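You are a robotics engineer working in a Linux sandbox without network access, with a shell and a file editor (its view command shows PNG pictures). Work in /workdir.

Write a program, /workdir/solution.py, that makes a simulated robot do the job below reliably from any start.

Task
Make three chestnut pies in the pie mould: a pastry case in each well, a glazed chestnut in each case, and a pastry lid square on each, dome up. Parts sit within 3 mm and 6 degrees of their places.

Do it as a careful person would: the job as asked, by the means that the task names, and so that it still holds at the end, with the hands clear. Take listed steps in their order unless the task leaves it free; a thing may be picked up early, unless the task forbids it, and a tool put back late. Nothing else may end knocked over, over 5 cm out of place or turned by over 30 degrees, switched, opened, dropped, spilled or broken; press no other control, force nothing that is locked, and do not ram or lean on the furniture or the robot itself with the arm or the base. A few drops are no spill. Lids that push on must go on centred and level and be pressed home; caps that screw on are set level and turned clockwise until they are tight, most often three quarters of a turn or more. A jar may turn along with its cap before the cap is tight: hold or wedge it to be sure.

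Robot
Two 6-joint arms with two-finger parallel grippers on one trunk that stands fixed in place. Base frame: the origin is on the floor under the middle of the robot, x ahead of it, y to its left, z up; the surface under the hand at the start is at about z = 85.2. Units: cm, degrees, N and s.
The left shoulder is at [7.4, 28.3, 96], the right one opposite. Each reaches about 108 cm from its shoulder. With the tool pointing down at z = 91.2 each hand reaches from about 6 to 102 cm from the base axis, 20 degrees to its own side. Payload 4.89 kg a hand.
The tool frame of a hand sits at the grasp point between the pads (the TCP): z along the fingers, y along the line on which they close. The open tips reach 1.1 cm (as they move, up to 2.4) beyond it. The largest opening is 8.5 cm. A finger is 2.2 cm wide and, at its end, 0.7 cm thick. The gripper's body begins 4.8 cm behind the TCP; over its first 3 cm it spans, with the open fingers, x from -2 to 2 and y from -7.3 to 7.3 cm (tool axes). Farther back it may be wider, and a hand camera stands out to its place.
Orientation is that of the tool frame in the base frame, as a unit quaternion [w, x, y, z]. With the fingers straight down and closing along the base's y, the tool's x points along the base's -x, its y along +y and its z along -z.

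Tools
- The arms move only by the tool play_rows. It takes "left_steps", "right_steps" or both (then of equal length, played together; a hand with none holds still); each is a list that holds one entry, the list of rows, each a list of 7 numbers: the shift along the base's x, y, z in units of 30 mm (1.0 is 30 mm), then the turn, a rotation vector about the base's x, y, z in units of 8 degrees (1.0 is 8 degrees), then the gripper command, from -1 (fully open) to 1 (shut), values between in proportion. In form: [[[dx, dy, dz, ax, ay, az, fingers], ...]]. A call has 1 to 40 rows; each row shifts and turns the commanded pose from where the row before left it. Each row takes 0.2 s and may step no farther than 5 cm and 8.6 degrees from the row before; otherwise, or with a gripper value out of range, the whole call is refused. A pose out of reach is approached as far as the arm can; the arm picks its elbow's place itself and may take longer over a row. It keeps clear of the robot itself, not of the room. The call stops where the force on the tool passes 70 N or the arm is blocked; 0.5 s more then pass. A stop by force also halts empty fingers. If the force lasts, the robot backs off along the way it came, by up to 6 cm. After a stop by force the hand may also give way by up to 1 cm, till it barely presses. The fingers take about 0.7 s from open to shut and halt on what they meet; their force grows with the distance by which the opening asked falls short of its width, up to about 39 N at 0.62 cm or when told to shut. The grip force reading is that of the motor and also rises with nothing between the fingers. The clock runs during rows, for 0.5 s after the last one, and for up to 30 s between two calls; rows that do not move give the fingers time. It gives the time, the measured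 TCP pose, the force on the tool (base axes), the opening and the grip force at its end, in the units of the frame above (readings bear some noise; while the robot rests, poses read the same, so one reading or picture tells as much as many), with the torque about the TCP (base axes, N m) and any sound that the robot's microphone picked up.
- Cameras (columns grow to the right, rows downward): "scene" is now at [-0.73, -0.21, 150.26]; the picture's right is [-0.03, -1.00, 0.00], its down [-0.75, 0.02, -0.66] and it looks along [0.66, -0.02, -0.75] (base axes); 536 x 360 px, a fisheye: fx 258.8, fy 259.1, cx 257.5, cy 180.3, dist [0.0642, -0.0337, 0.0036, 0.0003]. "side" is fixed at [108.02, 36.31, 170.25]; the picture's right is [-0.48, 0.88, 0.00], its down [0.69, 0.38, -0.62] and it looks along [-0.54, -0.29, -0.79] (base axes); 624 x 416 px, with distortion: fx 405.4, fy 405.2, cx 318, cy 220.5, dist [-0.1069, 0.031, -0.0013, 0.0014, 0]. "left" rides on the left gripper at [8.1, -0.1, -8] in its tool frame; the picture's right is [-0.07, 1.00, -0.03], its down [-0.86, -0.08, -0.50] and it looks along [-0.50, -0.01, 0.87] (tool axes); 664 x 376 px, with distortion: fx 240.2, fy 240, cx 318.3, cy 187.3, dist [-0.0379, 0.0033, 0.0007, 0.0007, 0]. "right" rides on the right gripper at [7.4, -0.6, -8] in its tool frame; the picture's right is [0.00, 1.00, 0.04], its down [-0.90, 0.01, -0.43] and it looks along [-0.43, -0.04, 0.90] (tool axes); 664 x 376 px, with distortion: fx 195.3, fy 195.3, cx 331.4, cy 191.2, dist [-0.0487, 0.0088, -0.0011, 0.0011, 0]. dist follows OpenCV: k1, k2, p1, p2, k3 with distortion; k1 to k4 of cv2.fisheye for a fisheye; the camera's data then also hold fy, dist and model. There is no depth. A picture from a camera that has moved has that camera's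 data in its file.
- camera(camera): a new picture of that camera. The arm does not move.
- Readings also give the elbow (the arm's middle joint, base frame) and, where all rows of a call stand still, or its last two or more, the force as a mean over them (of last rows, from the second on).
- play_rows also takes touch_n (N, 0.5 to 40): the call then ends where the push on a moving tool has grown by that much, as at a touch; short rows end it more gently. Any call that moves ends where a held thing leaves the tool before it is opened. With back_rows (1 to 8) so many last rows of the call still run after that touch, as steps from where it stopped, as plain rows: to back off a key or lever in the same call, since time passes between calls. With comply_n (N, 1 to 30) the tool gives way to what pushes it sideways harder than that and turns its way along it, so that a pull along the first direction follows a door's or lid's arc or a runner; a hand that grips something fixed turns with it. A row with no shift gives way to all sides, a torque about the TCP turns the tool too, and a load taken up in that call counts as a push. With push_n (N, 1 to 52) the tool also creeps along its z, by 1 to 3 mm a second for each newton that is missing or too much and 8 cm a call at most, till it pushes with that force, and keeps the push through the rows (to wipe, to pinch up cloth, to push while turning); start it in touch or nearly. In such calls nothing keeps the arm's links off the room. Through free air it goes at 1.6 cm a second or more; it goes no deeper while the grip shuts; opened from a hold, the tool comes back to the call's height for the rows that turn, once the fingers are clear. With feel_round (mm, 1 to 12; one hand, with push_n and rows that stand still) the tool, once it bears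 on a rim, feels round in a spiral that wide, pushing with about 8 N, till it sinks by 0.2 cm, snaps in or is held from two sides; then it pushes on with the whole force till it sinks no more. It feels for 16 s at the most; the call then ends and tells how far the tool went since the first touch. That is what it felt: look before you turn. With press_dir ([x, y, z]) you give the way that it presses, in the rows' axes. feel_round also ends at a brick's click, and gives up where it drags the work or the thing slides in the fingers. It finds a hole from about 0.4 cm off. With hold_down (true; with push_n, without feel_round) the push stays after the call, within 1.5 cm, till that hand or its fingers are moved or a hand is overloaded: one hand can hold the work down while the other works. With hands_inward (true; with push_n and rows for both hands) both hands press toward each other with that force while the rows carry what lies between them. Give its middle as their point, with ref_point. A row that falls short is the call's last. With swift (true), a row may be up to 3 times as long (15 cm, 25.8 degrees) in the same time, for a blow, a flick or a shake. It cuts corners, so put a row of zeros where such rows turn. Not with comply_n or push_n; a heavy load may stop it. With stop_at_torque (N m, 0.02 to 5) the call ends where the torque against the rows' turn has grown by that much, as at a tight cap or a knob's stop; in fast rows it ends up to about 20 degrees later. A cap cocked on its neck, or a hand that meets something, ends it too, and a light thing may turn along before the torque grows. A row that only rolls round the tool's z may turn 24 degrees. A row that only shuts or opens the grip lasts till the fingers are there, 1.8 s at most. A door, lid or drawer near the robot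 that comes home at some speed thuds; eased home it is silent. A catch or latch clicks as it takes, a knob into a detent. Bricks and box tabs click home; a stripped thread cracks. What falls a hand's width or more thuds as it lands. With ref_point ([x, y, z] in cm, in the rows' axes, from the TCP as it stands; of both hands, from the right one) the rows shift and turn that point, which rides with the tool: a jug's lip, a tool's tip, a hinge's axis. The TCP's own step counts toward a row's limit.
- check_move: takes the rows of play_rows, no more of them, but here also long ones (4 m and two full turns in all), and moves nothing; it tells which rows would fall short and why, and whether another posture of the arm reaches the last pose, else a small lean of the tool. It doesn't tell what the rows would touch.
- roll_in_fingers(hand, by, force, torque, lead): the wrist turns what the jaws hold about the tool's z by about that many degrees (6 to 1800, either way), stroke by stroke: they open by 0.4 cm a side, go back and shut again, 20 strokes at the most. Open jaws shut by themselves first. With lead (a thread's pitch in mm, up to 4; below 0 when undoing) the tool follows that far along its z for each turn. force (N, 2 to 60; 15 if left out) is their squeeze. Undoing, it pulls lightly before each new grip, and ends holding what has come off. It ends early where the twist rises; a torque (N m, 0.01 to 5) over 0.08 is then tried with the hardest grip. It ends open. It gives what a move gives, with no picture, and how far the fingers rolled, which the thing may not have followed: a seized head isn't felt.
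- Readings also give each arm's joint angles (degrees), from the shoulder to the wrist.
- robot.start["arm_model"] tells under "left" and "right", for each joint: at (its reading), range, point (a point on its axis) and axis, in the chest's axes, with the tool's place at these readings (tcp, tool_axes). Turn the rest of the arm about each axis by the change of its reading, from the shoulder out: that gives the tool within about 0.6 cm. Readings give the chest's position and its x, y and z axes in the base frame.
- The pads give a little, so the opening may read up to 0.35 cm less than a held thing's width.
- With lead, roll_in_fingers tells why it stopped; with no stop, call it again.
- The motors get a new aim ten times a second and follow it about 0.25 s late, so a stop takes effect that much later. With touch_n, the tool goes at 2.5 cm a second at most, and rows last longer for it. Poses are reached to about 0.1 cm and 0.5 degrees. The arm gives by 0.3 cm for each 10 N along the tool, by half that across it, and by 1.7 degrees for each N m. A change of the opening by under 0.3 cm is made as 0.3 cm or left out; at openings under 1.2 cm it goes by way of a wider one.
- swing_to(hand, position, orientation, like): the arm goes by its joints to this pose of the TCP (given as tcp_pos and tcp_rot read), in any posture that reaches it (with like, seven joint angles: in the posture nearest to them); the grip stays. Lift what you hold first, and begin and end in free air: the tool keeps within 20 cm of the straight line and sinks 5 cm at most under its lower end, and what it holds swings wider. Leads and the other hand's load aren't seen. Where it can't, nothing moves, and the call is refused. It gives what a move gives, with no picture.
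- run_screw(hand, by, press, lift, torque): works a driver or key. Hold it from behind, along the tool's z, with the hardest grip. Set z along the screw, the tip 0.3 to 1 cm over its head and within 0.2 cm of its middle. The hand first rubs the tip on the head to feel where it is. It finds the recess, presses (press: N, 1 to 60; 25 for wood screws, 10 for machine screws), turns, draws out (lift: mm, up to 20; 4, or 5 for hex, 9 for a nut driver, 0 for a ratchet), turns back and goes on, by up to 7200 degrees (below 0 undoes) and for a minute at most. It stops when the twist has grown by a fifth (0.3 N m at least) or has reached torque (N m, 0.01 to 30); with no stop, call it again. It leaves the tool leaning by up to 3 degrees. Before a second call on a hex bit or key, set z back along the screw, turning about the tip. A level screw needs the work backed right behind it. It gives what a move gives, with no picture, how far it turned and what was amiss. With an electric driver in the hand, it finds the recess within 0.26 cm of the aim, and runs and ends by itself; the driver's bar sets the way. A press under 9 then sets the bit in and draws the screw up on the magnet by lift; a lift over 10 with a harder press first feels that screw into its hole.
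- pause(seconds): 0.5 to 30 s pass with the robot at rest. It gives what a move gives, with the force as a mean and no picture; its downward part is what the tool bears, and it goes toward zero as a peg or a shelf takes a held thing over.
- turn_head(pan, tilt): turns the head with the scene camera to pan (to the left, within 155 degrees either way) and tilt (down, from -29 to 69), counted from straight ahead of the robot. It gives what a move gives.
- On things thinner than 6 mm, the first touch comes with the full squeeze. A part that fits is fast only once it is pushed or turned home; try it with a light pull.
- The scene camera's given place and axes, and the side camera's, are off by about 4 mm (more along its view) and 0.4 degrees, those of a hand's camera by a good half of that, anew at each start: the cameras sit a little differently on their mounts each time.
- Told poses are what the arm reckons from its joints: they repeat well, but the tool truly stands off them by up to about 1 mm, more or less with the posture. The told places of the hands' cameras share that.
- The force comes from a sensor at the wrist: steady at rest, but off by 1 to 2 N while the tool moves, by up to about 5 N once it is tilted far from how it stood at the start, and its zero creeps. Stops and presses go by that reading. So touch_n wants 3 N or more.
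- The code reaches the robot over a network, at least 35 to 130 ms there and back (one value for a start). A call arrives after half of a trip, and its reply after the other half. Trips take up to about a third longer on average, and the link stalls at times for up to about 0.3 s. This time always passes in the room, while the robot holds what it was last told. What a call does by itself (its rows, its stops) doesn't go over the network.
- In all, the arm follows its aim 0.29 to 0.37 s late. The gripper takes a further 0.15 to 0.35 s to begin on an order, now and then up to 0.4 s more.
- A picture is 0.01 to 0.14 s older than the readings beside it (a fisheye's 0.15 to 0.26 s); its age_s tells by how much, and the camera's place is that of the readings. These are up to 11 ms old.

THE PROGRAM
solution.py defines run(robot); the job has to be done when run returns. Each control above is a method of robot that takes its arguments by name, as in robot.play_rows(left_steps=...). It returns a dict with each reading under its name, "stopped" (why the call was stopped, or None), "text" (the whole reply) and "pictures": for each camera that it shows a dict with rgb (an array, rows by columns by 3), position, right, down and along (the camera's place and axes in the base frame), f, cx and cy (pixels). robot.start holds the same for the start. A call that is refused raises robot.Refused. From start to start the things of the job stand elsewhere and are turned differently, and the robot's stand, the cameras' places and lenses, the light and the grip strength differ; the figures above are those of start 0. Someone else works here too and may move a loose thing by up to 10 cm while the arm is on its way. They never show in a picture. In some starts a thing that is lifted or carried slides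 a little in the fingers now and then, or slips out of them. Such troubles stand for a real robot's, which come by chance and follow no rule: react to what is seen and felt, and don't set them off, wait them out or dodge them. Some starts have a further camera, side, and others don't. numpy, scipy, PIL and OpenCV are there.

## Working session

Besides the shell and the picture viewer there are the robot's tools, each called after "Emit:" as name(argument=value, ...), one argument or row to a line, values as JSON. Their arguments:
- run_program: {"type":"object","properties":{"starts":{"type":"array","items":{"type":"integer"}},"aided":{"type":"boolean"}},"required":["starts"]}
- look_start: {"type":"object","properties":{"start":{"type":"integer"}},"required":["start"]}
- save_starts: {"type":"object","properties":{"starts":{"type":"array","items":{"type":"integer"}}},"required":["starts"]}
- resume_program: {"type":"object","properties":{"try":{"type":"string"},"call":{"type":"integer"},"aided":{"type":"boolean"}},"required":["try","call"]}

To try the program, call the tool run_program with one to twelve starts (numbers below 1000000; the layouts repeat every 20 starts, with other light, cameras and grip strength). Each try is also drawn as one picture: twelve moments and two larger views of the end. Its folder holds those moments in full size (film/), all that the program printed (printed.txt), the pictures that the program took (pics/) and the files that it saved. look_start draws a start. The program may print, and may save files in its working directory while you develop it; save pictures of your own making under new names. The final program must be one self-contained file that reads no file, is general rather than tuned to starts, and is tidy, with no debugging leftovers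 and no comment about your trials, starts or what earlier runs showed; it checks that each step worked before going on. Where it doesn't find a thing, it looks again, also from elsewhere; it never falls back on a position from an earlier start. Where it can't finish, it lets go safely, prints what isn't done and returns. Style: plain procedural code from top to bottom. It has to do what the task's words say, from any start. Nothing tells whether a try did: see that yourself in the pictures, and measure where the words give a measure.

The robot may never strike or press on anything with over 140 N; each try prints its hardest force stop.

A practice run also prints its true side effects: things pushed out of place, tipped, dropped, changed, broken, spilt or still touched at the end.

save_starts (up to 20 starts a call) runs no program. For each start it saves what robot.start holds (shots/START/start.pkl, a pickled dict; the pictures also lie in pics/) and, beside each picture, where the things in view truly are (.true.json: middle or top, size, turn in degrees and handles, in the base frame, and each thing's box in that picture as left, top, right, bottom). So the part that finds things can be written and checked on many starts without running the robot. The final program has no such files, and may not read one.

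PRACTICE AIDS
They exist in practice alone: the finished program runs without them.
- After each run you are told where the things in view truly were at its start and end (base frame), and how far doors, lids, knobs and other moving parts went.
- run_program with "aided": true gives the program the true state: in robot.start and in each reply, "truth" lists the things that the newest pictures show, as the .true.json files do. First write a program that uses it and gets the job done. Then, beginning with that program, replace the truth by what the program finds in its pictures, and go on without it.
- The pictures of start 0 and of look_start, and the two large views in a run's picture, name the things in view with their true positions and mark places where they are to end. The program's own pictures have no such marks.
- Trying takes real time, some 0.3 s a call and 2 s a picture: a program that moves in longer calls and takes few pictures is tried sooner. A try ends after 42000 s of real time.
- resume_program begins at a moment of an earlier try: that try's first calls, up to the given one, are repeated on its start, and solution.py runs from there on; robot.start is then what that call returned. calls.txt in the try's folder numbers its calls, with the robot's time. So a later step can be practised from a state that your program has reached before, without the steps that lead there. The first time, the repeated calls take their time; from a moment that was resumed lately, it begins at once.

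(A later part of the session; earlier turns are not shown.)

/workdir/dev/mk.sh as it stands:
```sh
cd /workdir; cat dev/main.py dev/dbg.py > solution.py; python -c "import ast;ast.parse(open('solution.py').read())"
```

View /workdir/runs/067_start913/film.png

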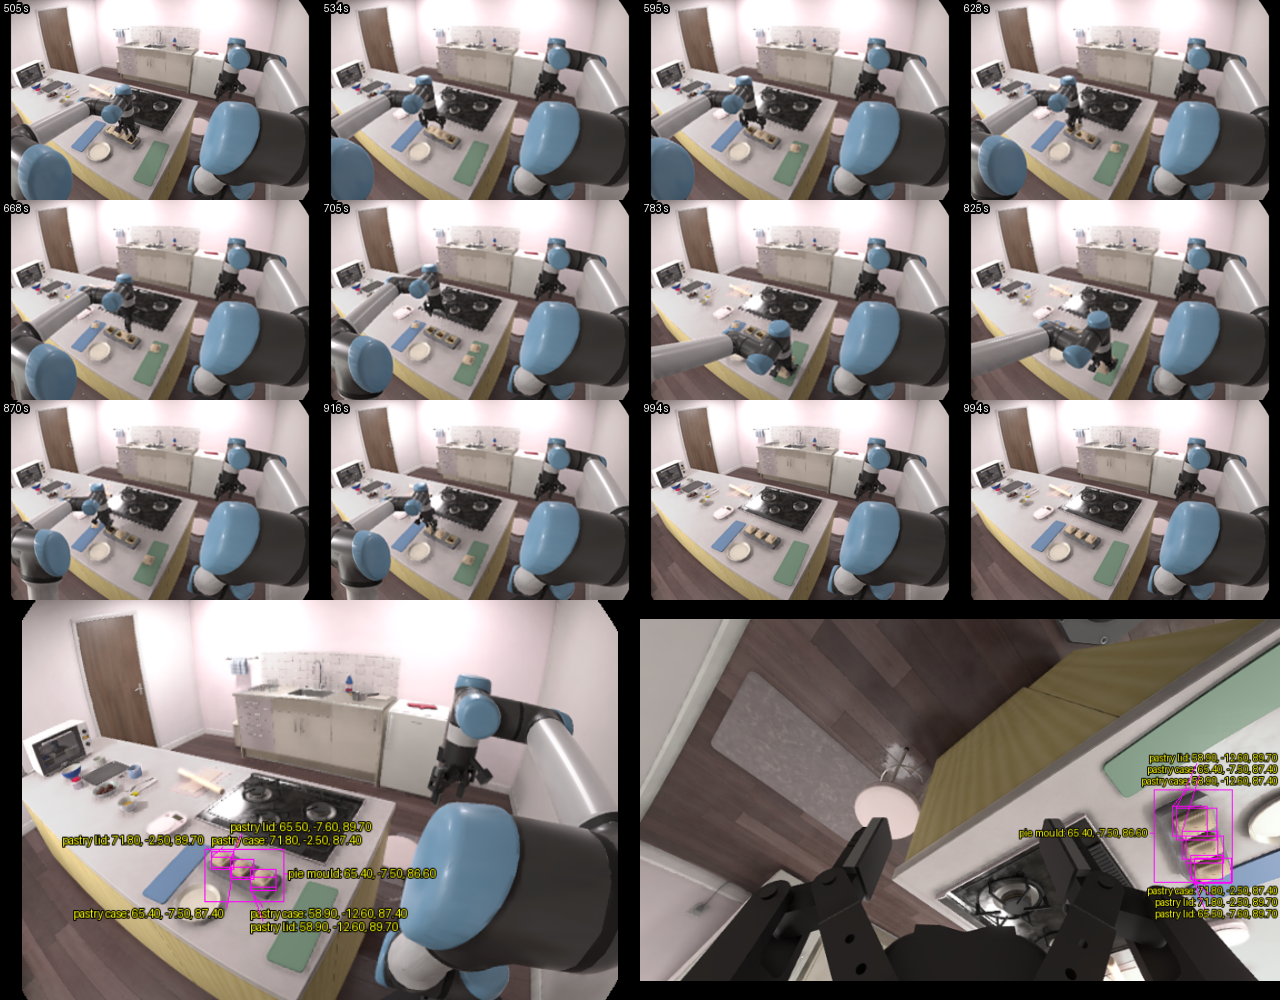

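```bash
cd /workdir && grep -v "grip\|  pic" runs/067_start913/log.txt | cut -c1-210 | head -150
```

```text
506 REVIEW  lid
508    track False <65.32 -7.54 85.44 y-142.1 t0.0> o0.74 i0.38 s1.00
508 FOLLOW_MOULD 
510    spot_mould  -> None
512    track False <65.31 -7.53 85.44 y-142.1 t0.0> o0.73 i0.35 s1.00
512 FOLLOW_MOULD 
514    spot_mould  -> None
514    inspect ('lid', 0) None 88.67 y-142.2 t4.1> o0.56 i0.23 s1.00 TRUE [ 2.02 -0.14  0.    4.23  0.  ]
514    check  -> False
516    track True <65.33 -7.50 85.49 y-142.0 t0.0> o0.67 i0.48 s1.00
516    inspect ('lid', 1) None 89.50 y-137.0 t5.8> o0.41 i0.31 s1.00 TRUE [-0.87 -0.46  0.8   2.96  0.  ]
516    check  -> False
518    track False <65.38 -7.50 85.43 y-142.2 t0.0> o0.77 i0.21 s1.00
518 FOLLOW_MOULD 
520    spot_mould  -> None
522    track False <65.38 -7.48 85.47 y-142.2 t0.0> o0.76 i0.21 s0.98
522 FOLLOW_MOULD 
524    spot_mould  -> None
524    inspect ('lid', 2) None 88.30 y-142.5 t5.3> o0.69 i0.35 s1.00 TRUE None
524    check  -> False
524 BRING  lid [(65 -8 2.00), (65 -7 3.00)]
525    spot_parts lid -> [<65.61 -6.63 89.71 y40.3 t5.2> o0.47 i0.96 s1.00]
527    spot_parts lid -> []
527    stray <62.58 -10.75 87.41 y0.0 t0.0>
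527    stray None
527 SURVEY  lid <65.82 -6.55 89.44 y-139.0 t0.6> [B, B, B, B, B, B]
547    stray <68.15 -4.72 88.91 y0.0 t0.0>
547    stray <70.60 -3.52 89.41 y0.0 t0.0>
547    survey [70.21 -3.57 89.63] (t1 true t0 d0.1)
547 LAY_ASIDE  lid <70.22 -3.56 88.74 y42.3 t1.0> []
547    plan_lift lift(c1 <70.19 -3.58 90.95 y42.3 t1.0> q0 lean0 tilt0 bite0.2)
582 BRING  lid [(49 -24 2.00), (65 -7 3.00)]
586    spot_parts lid -> [<65.65 -6.64 89.28 y40.6 t9.5> o0.69 i0.98 s1.00, <71.87 -2.41 88.09 y36.7 t5.1> o0.72 i0.33 s1.00, <58.93 -12.51 88.12 y38.4 t1.7> o0.68 i0.34 s1.00]
588    spot_parts lid -> [<65.65 -6.64 89.16 y41.0 t7.8> o0.70 i0.50 s1.00, <71.71 -2.45 88.23 y37.7 t0.9> o0.88 i0.09 s1.00]
588    stray <62.83 -11.00 87.41 y0.0 t0.0>
588    stray None
588 SURVEY  lid <65.68 -6.64 89.15 y-139.3 t8.9> [B, B, B, B, B, B]
608    stray <63.51 -9.81 88.41 y0.0 t0.0>
608    stray <65.21 -7.61 89.41 y0.0 t0.0>
608    survey [65.77 -6.54 89.99] (t10 true t10 d0.1)
608 LAY_ASIDE  lid <65.66 -6.64 89.12 y-49.3 t9.7> []
608    plan_lift lift(c-0 <65.69 -6.60 90.82 y40.7 t0.3> q90 lean-10 tilt0 bite0.7)
642 BRING  lid [(49 -24 2.00), (82 8 2.00), (65 -7 3.00)]
646    spot_parts lid -> [<62.04 -10.29 88.90 y42.5 t0.6> o0.37 i0.98 s1.00, <71.75 -2.50 88.14 y37.4 t2.0> o0.87 i0.22 s1.00, <65.24 -7.56 88.25 y37.6 t6.5> o0.66 i0.35 s1.00, <58.89 -12.54 88.19 y38.6 t1.2> o
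648    spot_parts lid -> [<71.64 -2.43 88.39 y37.6 t2.1> o0.92 i0.05 s1.00, <64.92 -7.38 89.12 y38.9 t5.7> o0.69 i0.26 s1.00]
648    stray <62.83 -10.75 87.41 y0.0 t0.0>
648    stray None
648 SURVEY  lid <62.03 -10.32 88.86 y-137.6 t0.5> [B, B, B, B, B, B]
668    stray <62.61 -10.74 87.91 y0.0 t0.0>
668    stray <64.31 -8.54 89.41 y0.0 t0.0>
668    survey [ 62.05 -10.35  89.65] (t0 true t0 d0.1)
668 LAY_ASIDE  lid <62.06 -10.35 88.76 y-47.5 t0.2> []
668    plan_lift lift(c1 <62.05 -10.34 90.97 y42.5 t0.2> q90 lean0 tilt0 bite0.2)
694    STOP stopped in row 14 (left hand): the held thing left the tool; the comma [1.2, 0.3, -0.4] <42.85 -17.17 91.22 y-45.5 t0.2> 5.24 0.0
697    STOP stopped in row 6 (left hand): the force on the tool changed by as much [0.5, 0.1, 0.7] <42.88 -17.23 88.85 y-46.1 t0.3> 5.24 0.5
701 BRING  lid [(49 -24 2.00), (82 8 2.00), (43 -17 2.00), (65 -7 3.00)]
705    spot_parts lid -> [<65.28 -7.50 88.15 y37.7 t4.8> o0.93 i0.27 s1.00, <58.89 -12.54 88.08 y38.6 t2.1> o0.96 i0.18 s1.00, <71.80 -2.44 88.12 y36.6 t3.5> o0.80 i0.19 s1.00]
707    spot_parts lid -> [<65.21 -7.46 88.37 y37.5 t3.5> o0.94 i0.23 s1.00, <58.86 -12.49 88.20 y38.9 t2.0> o0.99 i0.11 s1.00]
707    stray None
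707 BRING  lid [(49 -24 2.00), (82 8 2.00), (43 -17 2.00)]
716    spot_parts lid -> [<48.75 -23.60 86.16 y50.0 t0.3> o0.98 i0.97 s1.00, <42.87 -17.17 86.10 y44.3 t0.4> o0.97 i0.97 s0.63]
718    spot_parts lid -> [<42.86 -17.16 86.24 y44.3 t0.3> o0.99 i0.82 s1.00, <48.77 -23.64 86.07 y49.5 t1.5> o0.99 i0.60 s1.00]
718    stray None
721    track True <65.31 -7.48 85.55 y-141.6 t0.0> o0.61 i0.75 s1.00
721    inspect ('chestnut', 1) <0.02 0.02 0.80 y170.8 t0.0>  86.21 y153.6 t0.0> o0.82 i0.82 s1.00 TRUE [ 0.02 -0.14  0.05 -3.41  0.  ]
721    check  -> True
721 PICK  lid way(left c0 <48.75 -23.60 86.16 y50.0 t0.0> q270 lean0 w1) 
734 PLACE  lid way(left c0 <48.75 -23.60 86.16 y50.0 t0.0> q270 lean0 w1)
739    in_hand <-0.01 -0.03 -0.07 y0.3 t0.3>  o0.92 i0.93 s0.66 5.28 1.5
739    track False <65.27 -7.53 85.52 y-141.7 t0.0> o0.53 i0.59 s0.61
739 FOLLOW_MOULD 
742    spot_mould  -> <65.32 -7.62 85.41 y38.3 t0.0> o0.46 i0.75 s1.00
745    in_hand <-0.06 0.00 -0.06 y0.2 t0.3>  o0.92 i0.94 s0.66 5.28 1.6
745    track True <65.33 -7.51 85.52 y-142.1 t0.0> o0.58 i0.57 s0.61
755    place  -> True
757    track True <65.35 -7.49 85.50 y-141.6 t0.0> o0.50 i0.76 s1.00
757    inspect ('lid', 1) <0.09 -0.40 3.30 y88.5 t0.0>  88.89 y-53.3 t1.6> o0.94 i0.95 s1.00 TRUE [ 0.13 -0.48  0.   -1.41  0.  ]
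757 LAY_ASIDE  lid <65.03 -7.23 88.71 y-53.1 t0.0> []
757    plan_lift lift(c0 <65.03 -7.23 90.92 y36.9 t0.0> q90 lean0 tilt0 bite0.2)
788    check  -> False
788 BRING  lid [(82 8 2.00), (43 -17 1.00), (36 -13 2.00), (65 -7 3.00)]
793    spot_parts lid -> [<65.31 -7.40 88.25 y33.7 t5.3> o0.92 i0.24 s1.00, <58.89 -12.53 88.16 y38.8 t2.6> o0.95 i0.14 s1.00, <71.77 -2.46 88.14 y37.9 t1.0> o0.79 i0.13 s1.00]
795    spot_parts lid -> [<58.84 -12.45 88.37 y39.2 t4.7> o0.98 i0.24 s1.00, <65.23 -7.36 88.42 y34.4 t2.6> o0.95 i0.24 s1.00, <71.67 -2.45 88.26 y37.8 t0.4> o0.84 i0.09 s1.00]
795    stray None
795 BRING  lid [(82 8 2.00), (43 -17 1.00), (36 -13 2.00)]
803    spot_parts lid -> [<35.90 -12.65 86.22 y41.8 t0.5> o0.99 i0.98 s1.00, <42.84 -17.17 86.12 y44.4 t0.7> o0.97 i0.86 s1.00]
806    spot_parts lid -> [<35.89 -12.64 86.23 y41.6 t1.3> o0.98 i0.58 s1.00, <42.86 -17.21 86.03 y44.0 t1.9> o0.97 i0.51 s1.00]
806    stray None
810    track True <65.32 -7.45 85.51 y-141.6 t0.0> o0.62 i0.76 s1.00
810    inspect ('chestnut', 1) <-0.00 0.01 0.80 y178.8 t0.0>  86.21 y156.9 t0.0> o0.86 i0.86 s1.00 TRUE [ 0.    0.    0.05 -3.41  0.  ]
810    check  -> True
810 PICK  lid way(left c0 <35.90 -12.65 86.22 y41.8 t0.0> q270 lean0 w1) 
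823 PLACE  lid way(left c0 <35.90 -12.65 86.22 y41.8 t0.0> q270 lean0 w1)
829    in_hand <-0.09 0.00 -0.01 y0.2 t0.6>  o0.91 i0.94 s0.66 5.28 1.6
829    track True <65.34 -7.46 85.51 y-141.8 t0.0> o0.53 i0.61 s0.61
839    place  -> True
841    track True <65.28 -7.48 85.53 y-141.6 t0.0> o0.59 i0.76 s1.00
841    inspect ('lid', 1) <-0.06 0.12 3.30 y-0.4 t0.0> 88.88 y-142.3 t0.5> o0.86 i0.95 s1.00 TRUE [-0.02  0.14  0.   -0.39  0.  ]
841    check  -> True
841 BRING  lid [(82 8 2.00), (43 -17 1.00)]
844    spot_parts lid -> [<82.70 7.62 86.13 y-14.5 t0.5> o0.97 i0.98 s1.00]
846    spot_parts lid -> [<82.62 7.61 86.26 y-14.5 t1.7> o0.98 i0.59 s1.00]
846    stray None
849    track True <65.31 -7.50 85.46 y-141.7 t0.0> o0.65 i0.88 s1.00
849    inspect ('chestnut', 0) <0.17 0.15 0.80 y-16.2 t0.0> 86.21 y-157.9 t0.0> o0.77 i0.77 s1.00 TRUE [0.08 0.04 0.05 5.73 0.  ]
849 NUDGE  0 <71.71 -2.65 86.21 y-157.9 t0.0> 0 0.18
863    track True <65.27 -7.49 85.44 y-141.8 t0.0> o0.65 i0.88 s1.00
863    inspect ('chestnut', 0) <-0.18 0.13 0.80 y9.9 t0.0>  86.21 y162.7 t0.0> o0.56 i0.56 s1.00 TRUE [-0.14  0.08  0.05  5.77  0.  ]
863 NUDGE  0 <71.93 -2.40 86.21 y-131.8 t0.0> 180 0.18
876    track True <65.29 -7.49 85.46 y-141.8 t0.0> o0.66 i0.88 s1.00
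876    inspect ('chestnut', 0) <0.11 -0.01 0.80 y2.6 t0.0> 86.21 y-160.4 t0.0> o0.78 i0.78 s1.00 TRUE [0.22 0.05 0.05 5.76 0.  ]
876    check  -> True
876 PICK  lid way(left c1 <82.70 7.62 86.13 y-14.5 t0.0> q0 lean0 w0) 
889 PLACE  lid way(left c1 <82.70 7.62 86.13 y-14.5 t0.0> q0 lean0 w0)
893    in_hand <-0.06 -0.01 -0.07 y0.2 t0.5>  o0.91 i0.94 s0.68 5.28 0.8
893    track True <65.28 -7.58 85.46 y-142.1 t0.0> o0.73 i0.74 s0.64
903    place  -> True
905    track True <65.29 -7.51 85.42 y-141.8 t0.0> o0.64 i0.86 s1.00
905    inspect ('lid', 0) <0.01 0.22 3.30 y-0.7 t0.0> 88.97 y-142.3 t1.3> o0.80 i0.95 s1.00 TRUE [ 0.06  0.17  0.   -0.24  0.  ]
905 ADJUST  lid 0 <71.86 -2.61 88.71 y-142.5 t0.0>
923    track True <65.27 -7.50 85.45 y-141.8 t0.0> o0.62 i0.87 s1.00
923    inspect ('lid', 0) <0.01 0.04 3.30 y89.7 t0.0>  88.82 y-51.9 t0.4> o0.99 i0.96 s1.00 TRUE [ 0.08  0.03  0.   -0.23  0.  ]
923    check  -> True
923 BRING  lid [(43 -17 1.00)]
927    spot_parts lid -> [<42.83 -17.12 86.19 y44.5 t0.3> o0.99 i0.98 s1.00]
929    spot_parts lid -> [<42.83 -17.16 86.16 y43.8 t1.5> o0.99 i0.59 s1.00]
929    stray None
932    track True <65.33 -7.46 85.46 y-142.0 t0.0> o0.68 i0.93 s0.99
932    inspect ('chestnut', 2) <-0.06 0.03 0.80 y2.9 t0.0> 86.21 y-143.7 t0.0> o0.81 i0.81 s1.00 TRUE [ 0.   -0.07  0.05  1.96  0.  ]
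932    check  -> True
932 PICK  lid way(left c0 <42.83 -17.12 86.19 y44.5 t0.0> q270 lean0 w2) 
945 PLACE  lid way(left c0 <42.83 -17.12 86.19 y44.5 t0.0> q270 lean0 w2)
949    in_hand <-0.02 -0.01 -0.06 y0.2 t0.4>  o0.91 i0.93 s0.65 5.28 1.0
949    track True <65.42 -7.51 85.43 y-141.8 t0.0> o0.62 i0.80 s0.66
959    place  -> True
961    track True <65.31 -7.49 85.47 y-142.0 t0.0> o0.66 i0.93 s0.98
961    inspect ('lid', 2) <-0.08 0.21 3.30 y-0.3 t0.0> 88.98 y-142.3 t1.2> o0.83 i0.95 s1.00 TRUE [-0.03  0.22  0.   -0.    0.  ]
961 ADJUST  lid 2 <59.04 -12.66 88.71 y-142.3 t0.0>
980    track True <65.31 -7.50 85.46 y-141.9 t0.0> o0.66 i0.93 s0.98
980    inspect ('lid', 2) <0.02 0.02 3.30 y89.9 t0.0>  88.81 y-51.9 t0.5> o1.00 i0.96 s1.00 TRUE [ 0.06  0.01  0.   -0.06  0.  ]
980    check  -> True
980 REVIEW  lid
982    track True <65.28 -7.46 85.42 y-142.0 t0.0> o0.60 i0.92 s1.00
982    inspect ('lid', 0) <0.02 0.01 3.30 y-0.1 t0.0> 88.82 y-142.0 t0.5> o0.99 i0.96 s1.00 TRUE [ 0.08  0.    0.   -0.01  0.  ]
982    check  -> True
984    track True <65.30 -7.49 85.45 y-142.0 t0.0> o0.69 i0.95 s1.00
984    inspect ('lid', 1) <-0.07 0.10 3.30 y-0.0 t0.0> 88.88 y-142.2 t0.6> o0.85 i0.96 s1.00 TRUE [-0.02  0.14  0.    0.01  0.  ]
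984    check  -> True
986    track True <65.31 -7.47 85.46 y-142.0 t0.0> o0.69 i0.94 s0.99
986    inspect ('lid', 2) <0.02 0.02 3.30 y0.0 t0.0> 88.83 y-142.0 t0.4> o0.99 i0.96 s1.00 TRUE [0.06 0.02 0.   0.03 0.  ]
```

```bash
cd /workdir && sh dev/mk.sh
```

```text
(no output)
```

Emit:
run_program(
  starts=[520,521,522,523,524,525,526,527,533,536],
  aided=true,
)

```text
start 520: the program ran to its end; ended at 532 s after 313 calls; force stops 0; side effects: none; picture: runs/068_start520/film.png
truly, at the start (base frame, cm): pie mould middle [61.5, -2.7, 86.3], turned 35.0 degrees; pastry case middle [79.7, 35.4, 86.7], turned -47.0 degrees; glazed chestnut middle [52.4, 9.7, 86.8], turned 168.0 degrees; pastry lid middle [77.1, 16.1, 86.7], turned 85.0 degrees; pastry case middle [61.2, 16.4, 86.7], turned 159.0 degrees; glazed chestnut middle [51.1, 16.3, 86.8], turned 10.0 degrees; pastry lid middle [39.0, -8.6, 86.7], turned 106.0 degrees; pastry case middle [35.5, -0.9, 87.3], turned 52.0 degrees; glazed chestnut middle [46.2, 13.3, 86.8], turned -117.0 degrees; pastry lid middle [41.4, -18.1, 86.7], turned 159.0 degrees; blue board middle [71.1, 22.1, 85.5], turned 50.0 degrees; green board middle [40.1, -8.9, 85.5], turned 21.0 degrees; shallow chestnut dish middle [49.4, 12.3, 86.0], turned 28.0 degrees; kitchen scale middle [92.7, 28.6, 86.3], turned 43.0 degrees; scale power button middle [91.8, 22.1, 87.0], slid to -0.0 (shut 0.0, open 0.2)
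truly, at the end (base frame, cm): pie mould middle [66.9, -1.0, 86.3], turned 34.0 degrees; pastry case middle [73.7, 3.6, 87.1], turned -145.0 degrees; glazed chestnut middle [60.1, -5.7, 87.1], turned -146.0 degrees; pastry lid middle [73.7, 3.5, 89.4], turned 35.0 degrees; pastry case middle [66.9, -1.0, 87.1], turned 124.0 degrees; glazed chestnut middle [66.9, -1.0, 87.1], turned 33.0 degrees; pastry lid middle [60.1, -5.8, 89.4], turned 124.0 degrees; pastry case middle [60.2, -5.7, 87.1], turned 35.0 degrees; glazed chestnut middle [73.7, 3.6, 87.1], turned -145.0 degrees; pastry lid middle [66.9, -1.1, 89.4], turned 125.0 degrees
truly, parts that move: scale power button slides from 0 (shut) to 2 (open) mm: -0 at the start, -0 to -0 on the way, -0 at the end; scale tare button slides from 0 (shut) to 2 (open) mm: -0 at the start, -0 to -0 on the way, -0 at the end
M ca C F [views of mould do not ag] ca C F ca ca / ch D ch N ch D ch N ch N N / li li li /
OK 0.09 0.05 0.08 | 0.09 0.05 0.08 | 0.16 0.10 0.15 | 66 pics

start 521: the program ran to its end; ended at 705 s after 407 calls; force stops 0; side effects: none; picture: runs/068_start521/film.png
truly, at the start (base frame, cm): pie mould middle [71.3, -10.0, 86.5], turned -132.0 degrees; pastry case middle [74.4, 30.5, 87.3], turned 53.0 degrees; glazed chestnut middle [62.4, 5.6, 87.0], turned 79.0 degrees; pastry lid middle [75.8, 21.8, 86.9], turned 26.0 degrees; pastry case middle [87.0, 22.7, 87.2], turned -105.0 degrees; glazed chestnut middle [58.9, 7.8, 87.0], turned 48.0 degrees; pastry lid middle [54.8, -25.5, 86.9], turned 149.0 degrees; pastry case middle [81.9, 14.2, 87.5], turned 87.0 degrees; glazed chestnut middle [56.2, 2.2, 87.0], turned -124.0 degrees; pastry lid middle [88.8,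 10.9, 86.9], turned -24.0 degrees; blue board middle [51.2, -18.2, 85.7], turned 19.0 degrees; shallow chestnut dish middle [58.4, 5.2, 86.3], turned 62.0 degrees; green board middle [82.1, 16.7, 85.7], turned 39.0 degrees
truly, at the end (base frame, cm): pie mould middle [71.3, -10.0, 86.5], turned -132.0 degrees; pastry case middle [65.7, -15.9, 87.3], turned 48.0 degrees; glazed chestnut middle [71.2, -10.0, 87.3], turned 41.0 degrees; pastry lid middle [71.4, -10.0, 89.6], turned -42.0 degrees; pastry case middle [71.4, -10.0, 87.3], turned -132.0 degrees; glazed chestnut middle [76.8, -4.0, 87.3], turned 50.0 degrees; pastry lid middle [76.9, -3.9, 89.6], turned 48.0 degrees; pastry case middle [76.8, -3.9, 87.3], turned 48.0 degrees; glazed chestnut middle [65.8, -15.9, 87.3], turned -138.0 degrees; pastry lid middle [65.8, -16.0, 89.6], turned -42.0 degrees
truly, parts that move: scale power button slides from 0 (shut) to 2 (open) mm: -0 at the start, -0 to -0 on the way, -0 at the end; scale tare button slides from 0 (shut) to 2 (open) mm: -0 at the start, -0 to -0 on the way, -0 at the end
M ca C F ca ca / ch D ch N N ch N ch D ch N N N N / li li U(c1 l0 r0) !check li li S(t0 true t0 d0.1) U(c2 l0 r0) li li li /
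OK 0.22 0.11 0.05 | 0.19/y-6 0.11/y-7 0.10 | 0.09 0.10 0.11 | 82 pics

start 522: the program ran to its end; ended at 1088 s after 634 calls; force stops 0; side effects: none; picture: runs/068_start522/film.png
truly, at the start (base frame, cm): pie mould middle [59.7, -1.5, 85.7], turned -113.0 degrees; pastry case middle [57.3, 31.5, 86.7], turned 43.0 degrees; glazed chestnut middle [50.0, 11.3, 86.2], turned 84.0 degrees; pastry lid middle [73.4, 21.5, 86.1], turned 73.0 degrees; pastry case middle [68.2, 30.4, 86.7], turned 71.0 degrees; glazed chestnut middle [46.4, 16.2, 86.2], turned 154.0 degrees; pastry lid middle [44.5, -12.2, 86.1], turned 173.0 degrees; pastry case middle [36.4, -9.5, 86.7], turned 30.0 degrees; glazed chestnut middle [45.6, 11.0, 86.2], turned 178.0 degrees; pastry lid middle [51.8, -20.4, 86.1], turned -89.0 degrees; green board middle [43.6, -12.9, 84.9], turned 51.0 degrees; shallow chestnut dish middle [47.6, 14.9, 85.5], turned 69.0 degrees; blue board middle [67.6, 29.2, 84.9], turned 53.0 degrees
truly, at the end (base frame, cm): pie mould middle [59.7, -1.5, 85.7], turned -113.0 degrees; pastry case middle [62.8, 6.1, 86.5], turned -23.0 degrees; glazed chestnut middle [59.7, -1.5, 86.5], turned 69.0 degrees; pastry lid middle [59.7, -1.5, 88.8], turned -22.0 degrees; pastry case middle [59.7, -1.5, 86.5], turned 68.0 degrees; glazed chestnut middle [56.5, -9.0, 86.5], turned 63.0 degrees; pastry lid middle [62.9, 6.0, 88.8], turned -23.0 degrees; pastry case middle [56.5, -9.0, 86.5], turned 67.0 degrees; glazed chestnut middle [62.7, 6.1, 86.5], turned -130.0 degrees; pastry lid middle [56.5, -9.0, 88.8], turned -23.0 degrees
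truly, parts that move: scale power button slides from 0 (shut) to 2 (open) mm: -0 at the start, -0 to -0 on the way, -0 at the end; scale tare button slides from 0 (shut) to 2 (open) mm: -0 at the start, -0 to -0 on the way, -0 at the end
M ca C F ca ca slip [a case slipped out of fi] / / ch N ch D T !pick ch D T !pick ch D T !pick ch N ch D ch N N N N N N / N N N N li slip [a lid slipped out of fin] / !check !check !check li S(t28 true t28 d0.1) U(c-0 l0 r0) li li li li U(c0 l0 r0) !check li li U(c0 l0 r0) !check li li li U(c0 l0 r0) !check li li A /
OK 0.11 0.05 0.07 | 0.20/y-17 0.05 0.07/y-4 | 0.05 0.00 0.05 | 120 pics

start 523: the program ran to its end; ended at 765 s after 461 calls; force stops 0; side effects: none; picture: runs/068_start523/film.png
truly, at the start (base frame, cm): pie mould middle [69.1, -5.7, 87.1], turned 43.0 degrees; pastry case middle [69.6, 27.9, 88.0], turned 55.0 degrees; glazed chestnut middle [55.7, -2.2, 87.5], turned -118.0 degrees; pastry lid middle [46.7, -14.2, 87.5], turned 118.0 degrees; pastry case middle [53.3, -21.2, 88.0], turned -102.0 degrees; glazed chestnut middle [53.2, 2.7, 87.5], turned 172.0 degrees; pastry lid middle [64.7, 22.1, 87.5], turned 145.0 degrees; pastry case middle [82.8, 15.2, 88.0], turned 118.0 degrees; glazed chestnut middle [50.8, -1.3, 87.5], turned 43.0 degrees; pastry lid middle [40.9, -5.6, 87.5], turned -42.0 degrees; green board middle [45.6, -15.0, 86.3], turned 38.0 degrees; shallow chestnut dish middle [53.8, -1.3, 86.8], turned 49.0 degrees; blue board middle [75.0, 19.8, 86.3], turned 55.0 degrees; large pan support middle [92.5, -35.2, 88.6], turned 77.0 degrees; small pan support middle [95.1, -15.7, 88.7], turned 34.0 degrees
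truly, at the end (base frame, cm): pie mould middle [69.1, -5.7, 87.1], turned 43.0 degrees; pastry case middle [69.1, -5.7, 87.8], turned 43.0 degrees; glazed chestnut middle [69.1, -5.6, 87.8], turned -146.0 degrees; pastry lid middle [75.2, -0.2, 90.2], turned 133.0 degrees; pastry case middle [63.0, -11.3, 87.8], turned -137.0 degrees; glazed chestnut middle [62.9, -11.1, 87.8], turned -141.0 degrees; pastry lid middle [69.2, -5.8, 90.2], turned 132.0 degrees; pastry case middle [75.1, -0.1, 87.8], turned 43.0 degrees; glazed chestnut middle [75.1, -0.1, 87.8], turned 43.0 degrees; pastry lid middle [63.2, -11.3, 90.2], turned 43.0 degrees
truly, parts that move: scale power button slides from 0 (shut) to 2 (open) mm: -0 at the start, -0 to -0 on the way, -0 at the end; scale tare button slides from 0 (shut) to 2 (open) mm: -0 at the start, -0 to -0 on the way, -0 at the end
M ca C F ca ca / ch N N N ch D ch N N ch D ch N / li li U(c0 l0 r0) !check li li U(c0 l0 r0) !check li li U(c0 l0 r0) !check li li li /
OK 0.09 0.05 0.10 | 0.09 0.11/y-9 0.21/y-4 | 0.07 0.14 0.16 | 90 pics

start 524: the program ran to its end; ended at 740 s after 441 calls; force stops 0; side effects: none; picture: runs/068_start524/film.png
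truly, at the start (base frame, cm): pie mould middle [61.2, -6.3, 86.3], turned 50.0 degrees; pastry case middle [61.4, 27.2, 87.3], turned -148.0 degrees; glazed chestnut middle [53.1, 2.9, 86.8], turned -115.0 degrees; pastry lid middle [29.7, -11.9, 86.7], turned -26.0 degrees; pastry case middle [76.4, 29.1, 86.7], turned -105.0 degrees; glazed chestnut middle [51.0, 8.0, 86.8], turned 135.0 degrees; pastry lid middle [37.2, -15.8, 86.7], turned 159.0 degrees; pastry case middle [73.3, 13.3, 87.3], turned -143.0 degrees; glazed chestnut middle [48.4, 3.2, 86.8], turned 97.0 degrees; pastry lid middle [44.9, -23.5, 86.7], turned -40.0 degrees; green board middle [38.0, -16.5, 85.5], turned 51.0 degrees; shallow chestnut dish middle [50.5, 3.7, 86.1], turned 42.0 degrees; blue board middle [67.7, 18.1, 85.5], turned 51.0 degrees
truly, at the end (base frame, cm): pie mould middle [61.2, -6.3, 86.3], turned 50.0 degrees; pastry case middle [61.2, -6.4, 87.1], turned 141.0 degrees; glazed chestnut middle [66.4, -0.1, 87.1], turned -131.0 degrees; pastry lid middle [61.4, -6.4, 89.4], turned -40.0 degrees; pastry case middle [55.9, -12.6, 87.1], turned -130.0 degrees; glazed chestnut middle [61.3, -6.3, 87.1], turned 38.0 degrees; pastry lid middle [55.9, -12.7, 89.4], turned 140.0 degrees; pastry case middle [66.6, -0.2, 87.1], turned -130.0 degrees; glazed chestnut middle [56.0, -12.6, 87.1], turned 43.0 degrees; pastry lid middle [66.6, -0.1, 89.4], turned 50.0 degrees
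truly, parts that move: scale power button slides from 0 (shut) to 2 (open) mm: -0 at the start, -0 to -0 on the way, -0 at the end; scale tare button slides from 0 (shut) to 2 (open) mm: -0 at the start, -0 to -0 on the way, -0 at the end
M ca C F ca ca / ch D ch N N N ch ch N N / li U(c0 l0 r0) !check li li U(c0 l0 r0) !check li li U(c0 l0 r0) slip T !check li li li li /
OK 0.21 0.11 0.06 | 0.12 0.11/y-12 0.10/y-7 | 0.14 0.22 0.13 | 89 pics

start 525: the program ran to its end; ended at 500 s after 304 calls; force stops 0; side effects: none; picture: runs/068_start525/film.png
truly, at the start (base frame, cm): pie mould middle [59.0, -3.2, 85.5], turned 78.0 degrees; pastry case middle [44.4, 9.7, 85.8], turned 55.0 degrees; glazed chestnut middle [41.3, -2.8, 85.9], turned 132.0 degrees; pastry lid middle [42.4, -20.6, 85.9], turned -40.0 degrees; pastry case middle [47.3, 21.6, 86.4], turned 54.0 degrees; glazed chestnut middle [39.2, 1.9, 85.9], turned 68.0 degrees; pastry lid middle [50.8, -22.5, 85.9], turned -39.0 degrees; pastry case middle [58.6, -23.5, 86.4], turned 168.0 degrees; glazed chestnut middle [37.3, -5.0, 85.9], turned 47.0 degrees; pastry lid middle [56.2, 21.0, 85.9], turned -107.0 degrees; green board middle [50.8, -22.5, 84.7], turned 80.0 degrees; blue board middle [46.3, 21.6, 84.7], turned 87.0 degrees; kitchen scale middle [61.4, 40.4, 85.5], turned 118.0 degrees; scale power button middle [67.5, 37.9, 86.1], slid to -0.0 (shut 0.0, open 0.2); scale tare button middle [62.3, 46.0, 86.1], slid to -0.0 (shut 0.0, open 0.2); shallow chestnut dish middle [38.9, -2.5, 85.2], turned 70.0 degrees
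truly, at the end (base frame, cm): pie mould middle [59.0, -3.2, 85.5], turned 78.0 degrees; pastry case middle [59.0, -3.2, 86.2], turned 79.0 degrees; glazed chestnut middle [57.3, -11.3, 86.2], turned 72.0 degrees; pastry lid middle [57.4, -11.3, 88.6], turned -12.0 degrees; pastry case middle [60.7, 4.8, 86.2], turned 78.0 degrees; glazed chestnut middle [60.7, 4.9, 86.2], turned 65.0 degrees; pastry lid middle [59.0, -3.2, 88.6], turned -12.0 degrees; pastry case middle [57.4, -11.3, 86.2], turned 168.0 degrees; glazed chestnut middle [59.0, -3.4, 86.2], turned 86.0 degrees; pastry lid middle [60.7, 4.8, 88.6], turned -102.0 degrees; egg wash bowl middle [60.6, 69.8, 86.7], turned 59.0 degrees; scale tare button middle [62.3, 46.0, 86.1], slid to -0.0 (shut 0.0, open 0.2); kitchen scale middle [61.4, 40.4, 85.5], turned 118.0 degrees; scale power button middle [67.5, 37.9, 86.1], slid to -0.0 (shut 0.0, open 0.2)
truly, parts that move: scale power button slides from 0 (shut) to 2 (open) mm: -0 at the start, -0 to -0 on the way, -0 at the end; scale tare button slides from 0 (shut) to 2 (open) mm: -0 at the start, -0 to -0 on the way, -0 at the end
M ca C F ca ca / ch D ch N N ch N N ch N N / li li li /
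OK 0.10 0.05 0.08 | 0.10/y-6 0.21/y8 0.10/y-13 | 0.08 0.00 0.06 | 62 pics

start 526: the program ran to its end; ended at 619 s after 370 calls; force stops 0; side effects: none; picture: runs/068_start526/film.png
truly, at the start (base frame, cm): pie mould middle [53.5, 31.3, 85.3], turned -99.0 degrees; pastry case middle [26.5, 54.9, 86.0], turned 121.0 degrees; glazed chestnut middle [35.8, 34.8, 85.8], turned -73.0 degrees; pastry lid middle [34.0, 8.6, 85.7], turned 21.0 degrees; pastry case middle [37.9, 55.5, 86.3], turned 123.0 degrees; glazed chestnut middle [29.2, 37.1, 85.8], turned 15.0 degrees; pastry lid middle [42.8, 8.3, 85.7], turned 119.0 degrees; pastry case middle [49.2, 55.5, 86.3], turned -102.0 degrees; glazed chestnut middle [31.5, 33.0, 85.8], turned -97.0 degrees; pastry lid middle [53.8, 7.4, 85.7], turned 2.0 degrees; green board middle [44.0, 8.0, 84.5], turned 91.0 degrees; kitchen scale middle [54.1, 70.5, 85.3], turned 83.0 degrees; blue board middle [42.7, 56.8, 84.5], turned 85.0 degrees; scale tare button middle [58.0, 74.7, 86.0], slid to -0.0 (shut 0.0, open 0.2); scale power button middle [57.7, 65.0, 86.0], slid to -0.0 (shut 0.0, open 0.2); egg wash bowl middle [58.5, 102.0, 86.5], turned 85.0 degrees
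truly, at the end (base frame, cm): pie mould middle [53.5, 31.3, 85.3], turned -99.0 degrees; pastry case middle [53.5, 31.3, 86.1], turned 82.0 degrees; glazed chestnut middle [54.9, 39.4, 86.1], turned -98.0 degrees; pastry lid middle [52.4, 23.3, 88.4], turned 81.0 degrees; pastry case middle [52.3, 23.2, 86.1], turned 81.0 degrees; glazed chestnut middle [53.5, 31.4, 86.1], turned -108.0 degrees; pastry lid middle [53.6, 31.3, 88.4], turned 171.0 degrees; pastry case middle [54.8, 39.5, 86.1], turned 171.0 degrees; glazed chestnut middle [52.3, 23.3, 86.1], turned -99.0 degrees; pastry lid middle [54.9, 39.5, 88.4], turned -10.0 degrees; blue board middle [42.7, 56.8, 84.5], turned 85.0 degrees; scale power button middle [57.7, 65.0, 86.0], slid to -0.0 (shut 0.0, open 0.2); kitchen scale middle [54.1, 70.5, 85.3], turned 83.0 degrees; shallow chestnut dish middle [32.3, 36.9, 85.0], turned 97.0 degrees; scale tare button middle [58.0, 74.7, 86.0], slid to -0.0 (shut 0.0, open 0.2)
truly, parts that move: scale tare button slides from 0 (shut) to 2 (open) mm: -0 at the start, -0 to -0 on the way, -0 at the end; scale power button slides from 0 (shut) to 2 (open) mm: -0 at the start, -0 to -0 on the way, -0 at the end
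M ca C F ca S(none true t8 d46.7) ca ca ca S(none true t0 d45.3) ca ca ca / ch D ch N N N ch D ch N N ch D ch / li !pick li li li /
OK 0.06 0.05 0.13 | 0.12 0.11/y-9 0.18 | 0.16 0.10 0.20 | 84 pics

start 527: the program ran to its end; ended at 891 s after 482 calls; force stops 0; side effects: none; picture: runs/068_start527/film.png
truly, at the start (base frame, cm): pie mould middle [62.6, -5.8, 86.2], turned 94.0 degrees; pastry case middle [38.3, 17.0, 87.2], turned -75.0 degrees; glazed chestnut middle [52.1, -11.5, 86.7], turned 35.0 degrees; pastry lid middle [47.0, -25.4, 86.6], turned 169.0 degrees; pastry case middle [52.1, 28.1, 86.6], turned 79.0 degrees; glazed chestnut middle [45.9, -12.4, 86.7], turned -109.0 degrees; pastry lid middle [56.2, -27.2, 86.6], turned 177.0 degrees; pastry case middle [64.3, -27.5, 87.2], turned -108.0 degrees; glazed chestnut middle [48.6, -16.5, 86.7], turned 55.0 degrees; pastry lid middle [60.9, 16.4, 86.6], turned 176.0 degrees; green board middle [56.8, -27.4, 85.4], turned 89.0 degrees; blue board middle [50.3, 15.5, 85.4], turned 95.0 degrees; shallow chestnut dish middle [48.1, -13.5, 85.9], turned 108.0 degrees; kitchen scale middle [67.5, 43.7, 86.2], turned 136.0 degrees; scale power button middle [74.1, 43.2, 86.9], slid to -0.0 (shut 0.0, open 0.2); scale tare button middle [66.6, 49.3, 86.9], slid to -0.0 (shut 0.0, open 0.2)
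truly, at the end (base frame, cm): pie mould middle [69.9, -3.5, 86.2], turned 96.0 degrees; pastry case middle [69.0, 4.6, 87.0], turned -84.0 degrees; glazed chestnut middle [69.8, -3.5, 87.0], turned 94.0 degrees; pastry lid middle [70.9, -11.6, 89.3], turned -83.0 degrees; pastry case middle [69.9, -3.5, 87.0], turned 96.0 degrees; glazed chestnut middle [68.9, 4.8, 87.0], turned -82.0 degrees; pastry lid middle [69.9, -3.5, 89.3], turned -174.0 degrees; pastry case middle [70.8, -11.6, 87.0], turned -83.0 degrees; glazed chestnut middle [70.7, -11.6, 87.0], turned 104.0 degrees; pastry lid middle [69.1, 4.7, 89.3], turned -174.0 degrees; egg wash bowl middle [63.8, 68.8, 87.4], turned 41.0 degrees; kitchen scale middle [67.5, 43.7, 86.2], turned 136.0 degrees
truly, parts that move: scale power button slides from 0 (shut) to 2 (open) mm: -0 at the start, -0 to -0 on the way, -0 at the end; scale tare button slides from 0 (shut) to 2 (open) mm: -0 at the start, -0 to -0 on the way, -0 at the end
M ca C F [fingers did not meet mou] ca C F ca ca C F / ch D ch N N N N ch N ch N N / li li U(c0 l0 r0) !check li li U(c0 l0 r0) !check li li U(c0 l0 r0) !check li li li /
OK 0.07 0.05 0.07 | 0.15/y8 0.11 0.18 | 0.09 0.00 0.14 | 97 pics

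start 533: the program ran to its end; ended at 945 s after 567 calls; force stops 0; side effects: none; picture: runs/068_start533/film.png
truly, at the start (base frame, cm): pie mould middle [65.4, -7.5, 86.6], turned -142.0 degrees; pastry case middle [36.0, -12.7, 87.6], turned 42.0 degrees; glazed chestnut middle [59.0, 5.2, 87.1], turned -149.0 degrees; pastry lid middle [82.8, 7.6, 87.0], turned 46.0 degrees; pastry case middle [82.4, 25.6, 87.0], turned 111.0 degrees; glazed chestnut middle [59.4, 11.7, 87.1], turned 140.0 degrees; pastry lid middle [42.9, -17.3, 87.0], turned 134.0 degrees; pastry case middle [74.7, 10.3, 87.6], turned 130.0 degrees; glazed chestnut middle [56.0, 8.1, 87.1], turned -126.0 degrees; pastry lid middle [48.9, -23.7, 87.0], turned 170.0 degrees; green board middle [41.8, -19.2, 85.8], turned 45.0 degrees; shallow chestnut dish middle [58.7, 7.7, 86.3], turned 46.0 degrees; blue board middle [75.5, 12.7, 85.8], turned 48.0 degrees; small pan support middle [88.7, -24.9, 88.2], turned 29.0 degrees
truly, at the end (base frame, cm): pie mould middle [65.4, -7.5, 86.6], turned -142.0 degrees; pastry case middle [59.0, -12.6, 87.4], turned 38.0 degrees; glazed chestnut middle [71.8, -2.5, 87.4], turned -141.0 degrees; pastry lid middle [71.9, -2.5, 89.7], turned 38.0 degrees; pastry case middle [65.5, -7.5, 87.4], turned 38.0 degrees; glazed chestnut middle [65.3, -7.5, 87.4], turned 39.0 degrees; pastry lid middle [65.5, -7.5, 89.7], turned 38.0 degrees; pastry case middle [71.9, -2.5, 87.4], turned 128.0 degrees; glazed chestnut middle [58.9, -12.6, 87.4], turned -144.0 degrees; pastry lid middle [59.0, -12.6, 89.7], turned -142.0 degrees
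truly, parts that move: scale power button slides from 0 (shut) to 2 (open) mm: -0 at the start, -0 to -0 on the way, -0 at the end; scale tare button slides from 0 (shut) to 2 (open) mm: -0 at the start, -0 to -0 on the way, -0 at the end
M ca C F ca ca / ch N N ch N N N ch D ch N N / li U(c0 l0 r0) !check li li li U(c0 l0 r0) !check li li U(c0 l0 r0) !check li li U(c0 l0 r0) !check li li A li slip [a lid slipped out of fin] / !check li li A /
OK 0.06 0.11 0.11 | 0.10 0.11 0.09 | 0.04 0.10 0.10 | 110 pics

start 536: the program ran to its end; ended at 647 s after 370 calls; force stops 0; side effects: none; picture: runs/068_start536/film.png
truly, at the start (base frame, cm): pie mould middle [66.9, -1.1, 87.0], turned -123.0 degrees; pastry case middle [74.6, 41.3, 87.3], turned 164.0 degrees; glazed chestnut middle [53.5, 9.3, 87.4], turned -128.0 degrees; pastry lid middle [40.0, -3.4, 87.4], turned -140.0 degrees; pastry case middle [65.5, 34.4, 87.9], turned -116.0 degrees; glazed chestnut middle [46.4, 15.2, 87.4], turned -35.0 degrees; pastry lid middle [44.3, -12.0, 87.4], turned 114.0 degrees; pastry case middle [51.6, -20.4, 87.9], turned 54.0 degrees; glazed chestnut middle [48.7, 8.9, 87.4], turned 150.0 degrees; pastry lid middle [70.5, 22.5, 87.4], turned 24.0 degrees; shallow chestnut dish middle [49.3, 11.5, 86.7], turned 78.0 degrees; green board middle [45.2, -11.5, 86.2], turned 41.0 degrees; blue board middle [68.0, 29.8, 86.2], turned 32.0 degrees
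truly, at the end (base frame, cm): pie mould middle [66.9, -1.1, 87.0], turned -123.0 degrees; pastry case middle [67.0, -1.1, 87.7], turned 147.0 degrees; glazed chestnut middle [62.5, -8.0, 87.7], turned -123.0 degrees; pastry lid middle [67.1, -1.1, 90.1], turned -123.0 degrees; pastry case middle [71.5, 5.9, 87.7], turned -123.0 degrees; glazed chestnut middle [71.4, 5.9, 87.7], turned -123.0 degrees; pastry lid middle [62.6, -8.0, 90.1], turned 57.0 degrees; pastry case middle [62.5, -8.0, 87.7], turned 57.0 degrees; glazed chestnut middle [66.9, -1.1, 87.7], turned 52.0 degrees; pastry lid middle [71.5, 5.8, 90.1], turned -33.0 degrees
truly, parts that move: scale tare button slides from 0 (shut) to 2 (open) mm: -0 at the start, -0 to -0 on the way, -0 at the end; scale power button slides from 0 (shut) to 2 (open) mm: -0 at the start, -0 to -0 on the way, -0 at the end
M ca C F ca ca / ch D ch N ch N N ch D ch N N N / li li U(c0 l0 r0) !check li li li /
OK 0.07 0.11 0.19 | 0.07 0.05/y-5 0.13 | 0.15 0.20 0.15 | 74 pics
```

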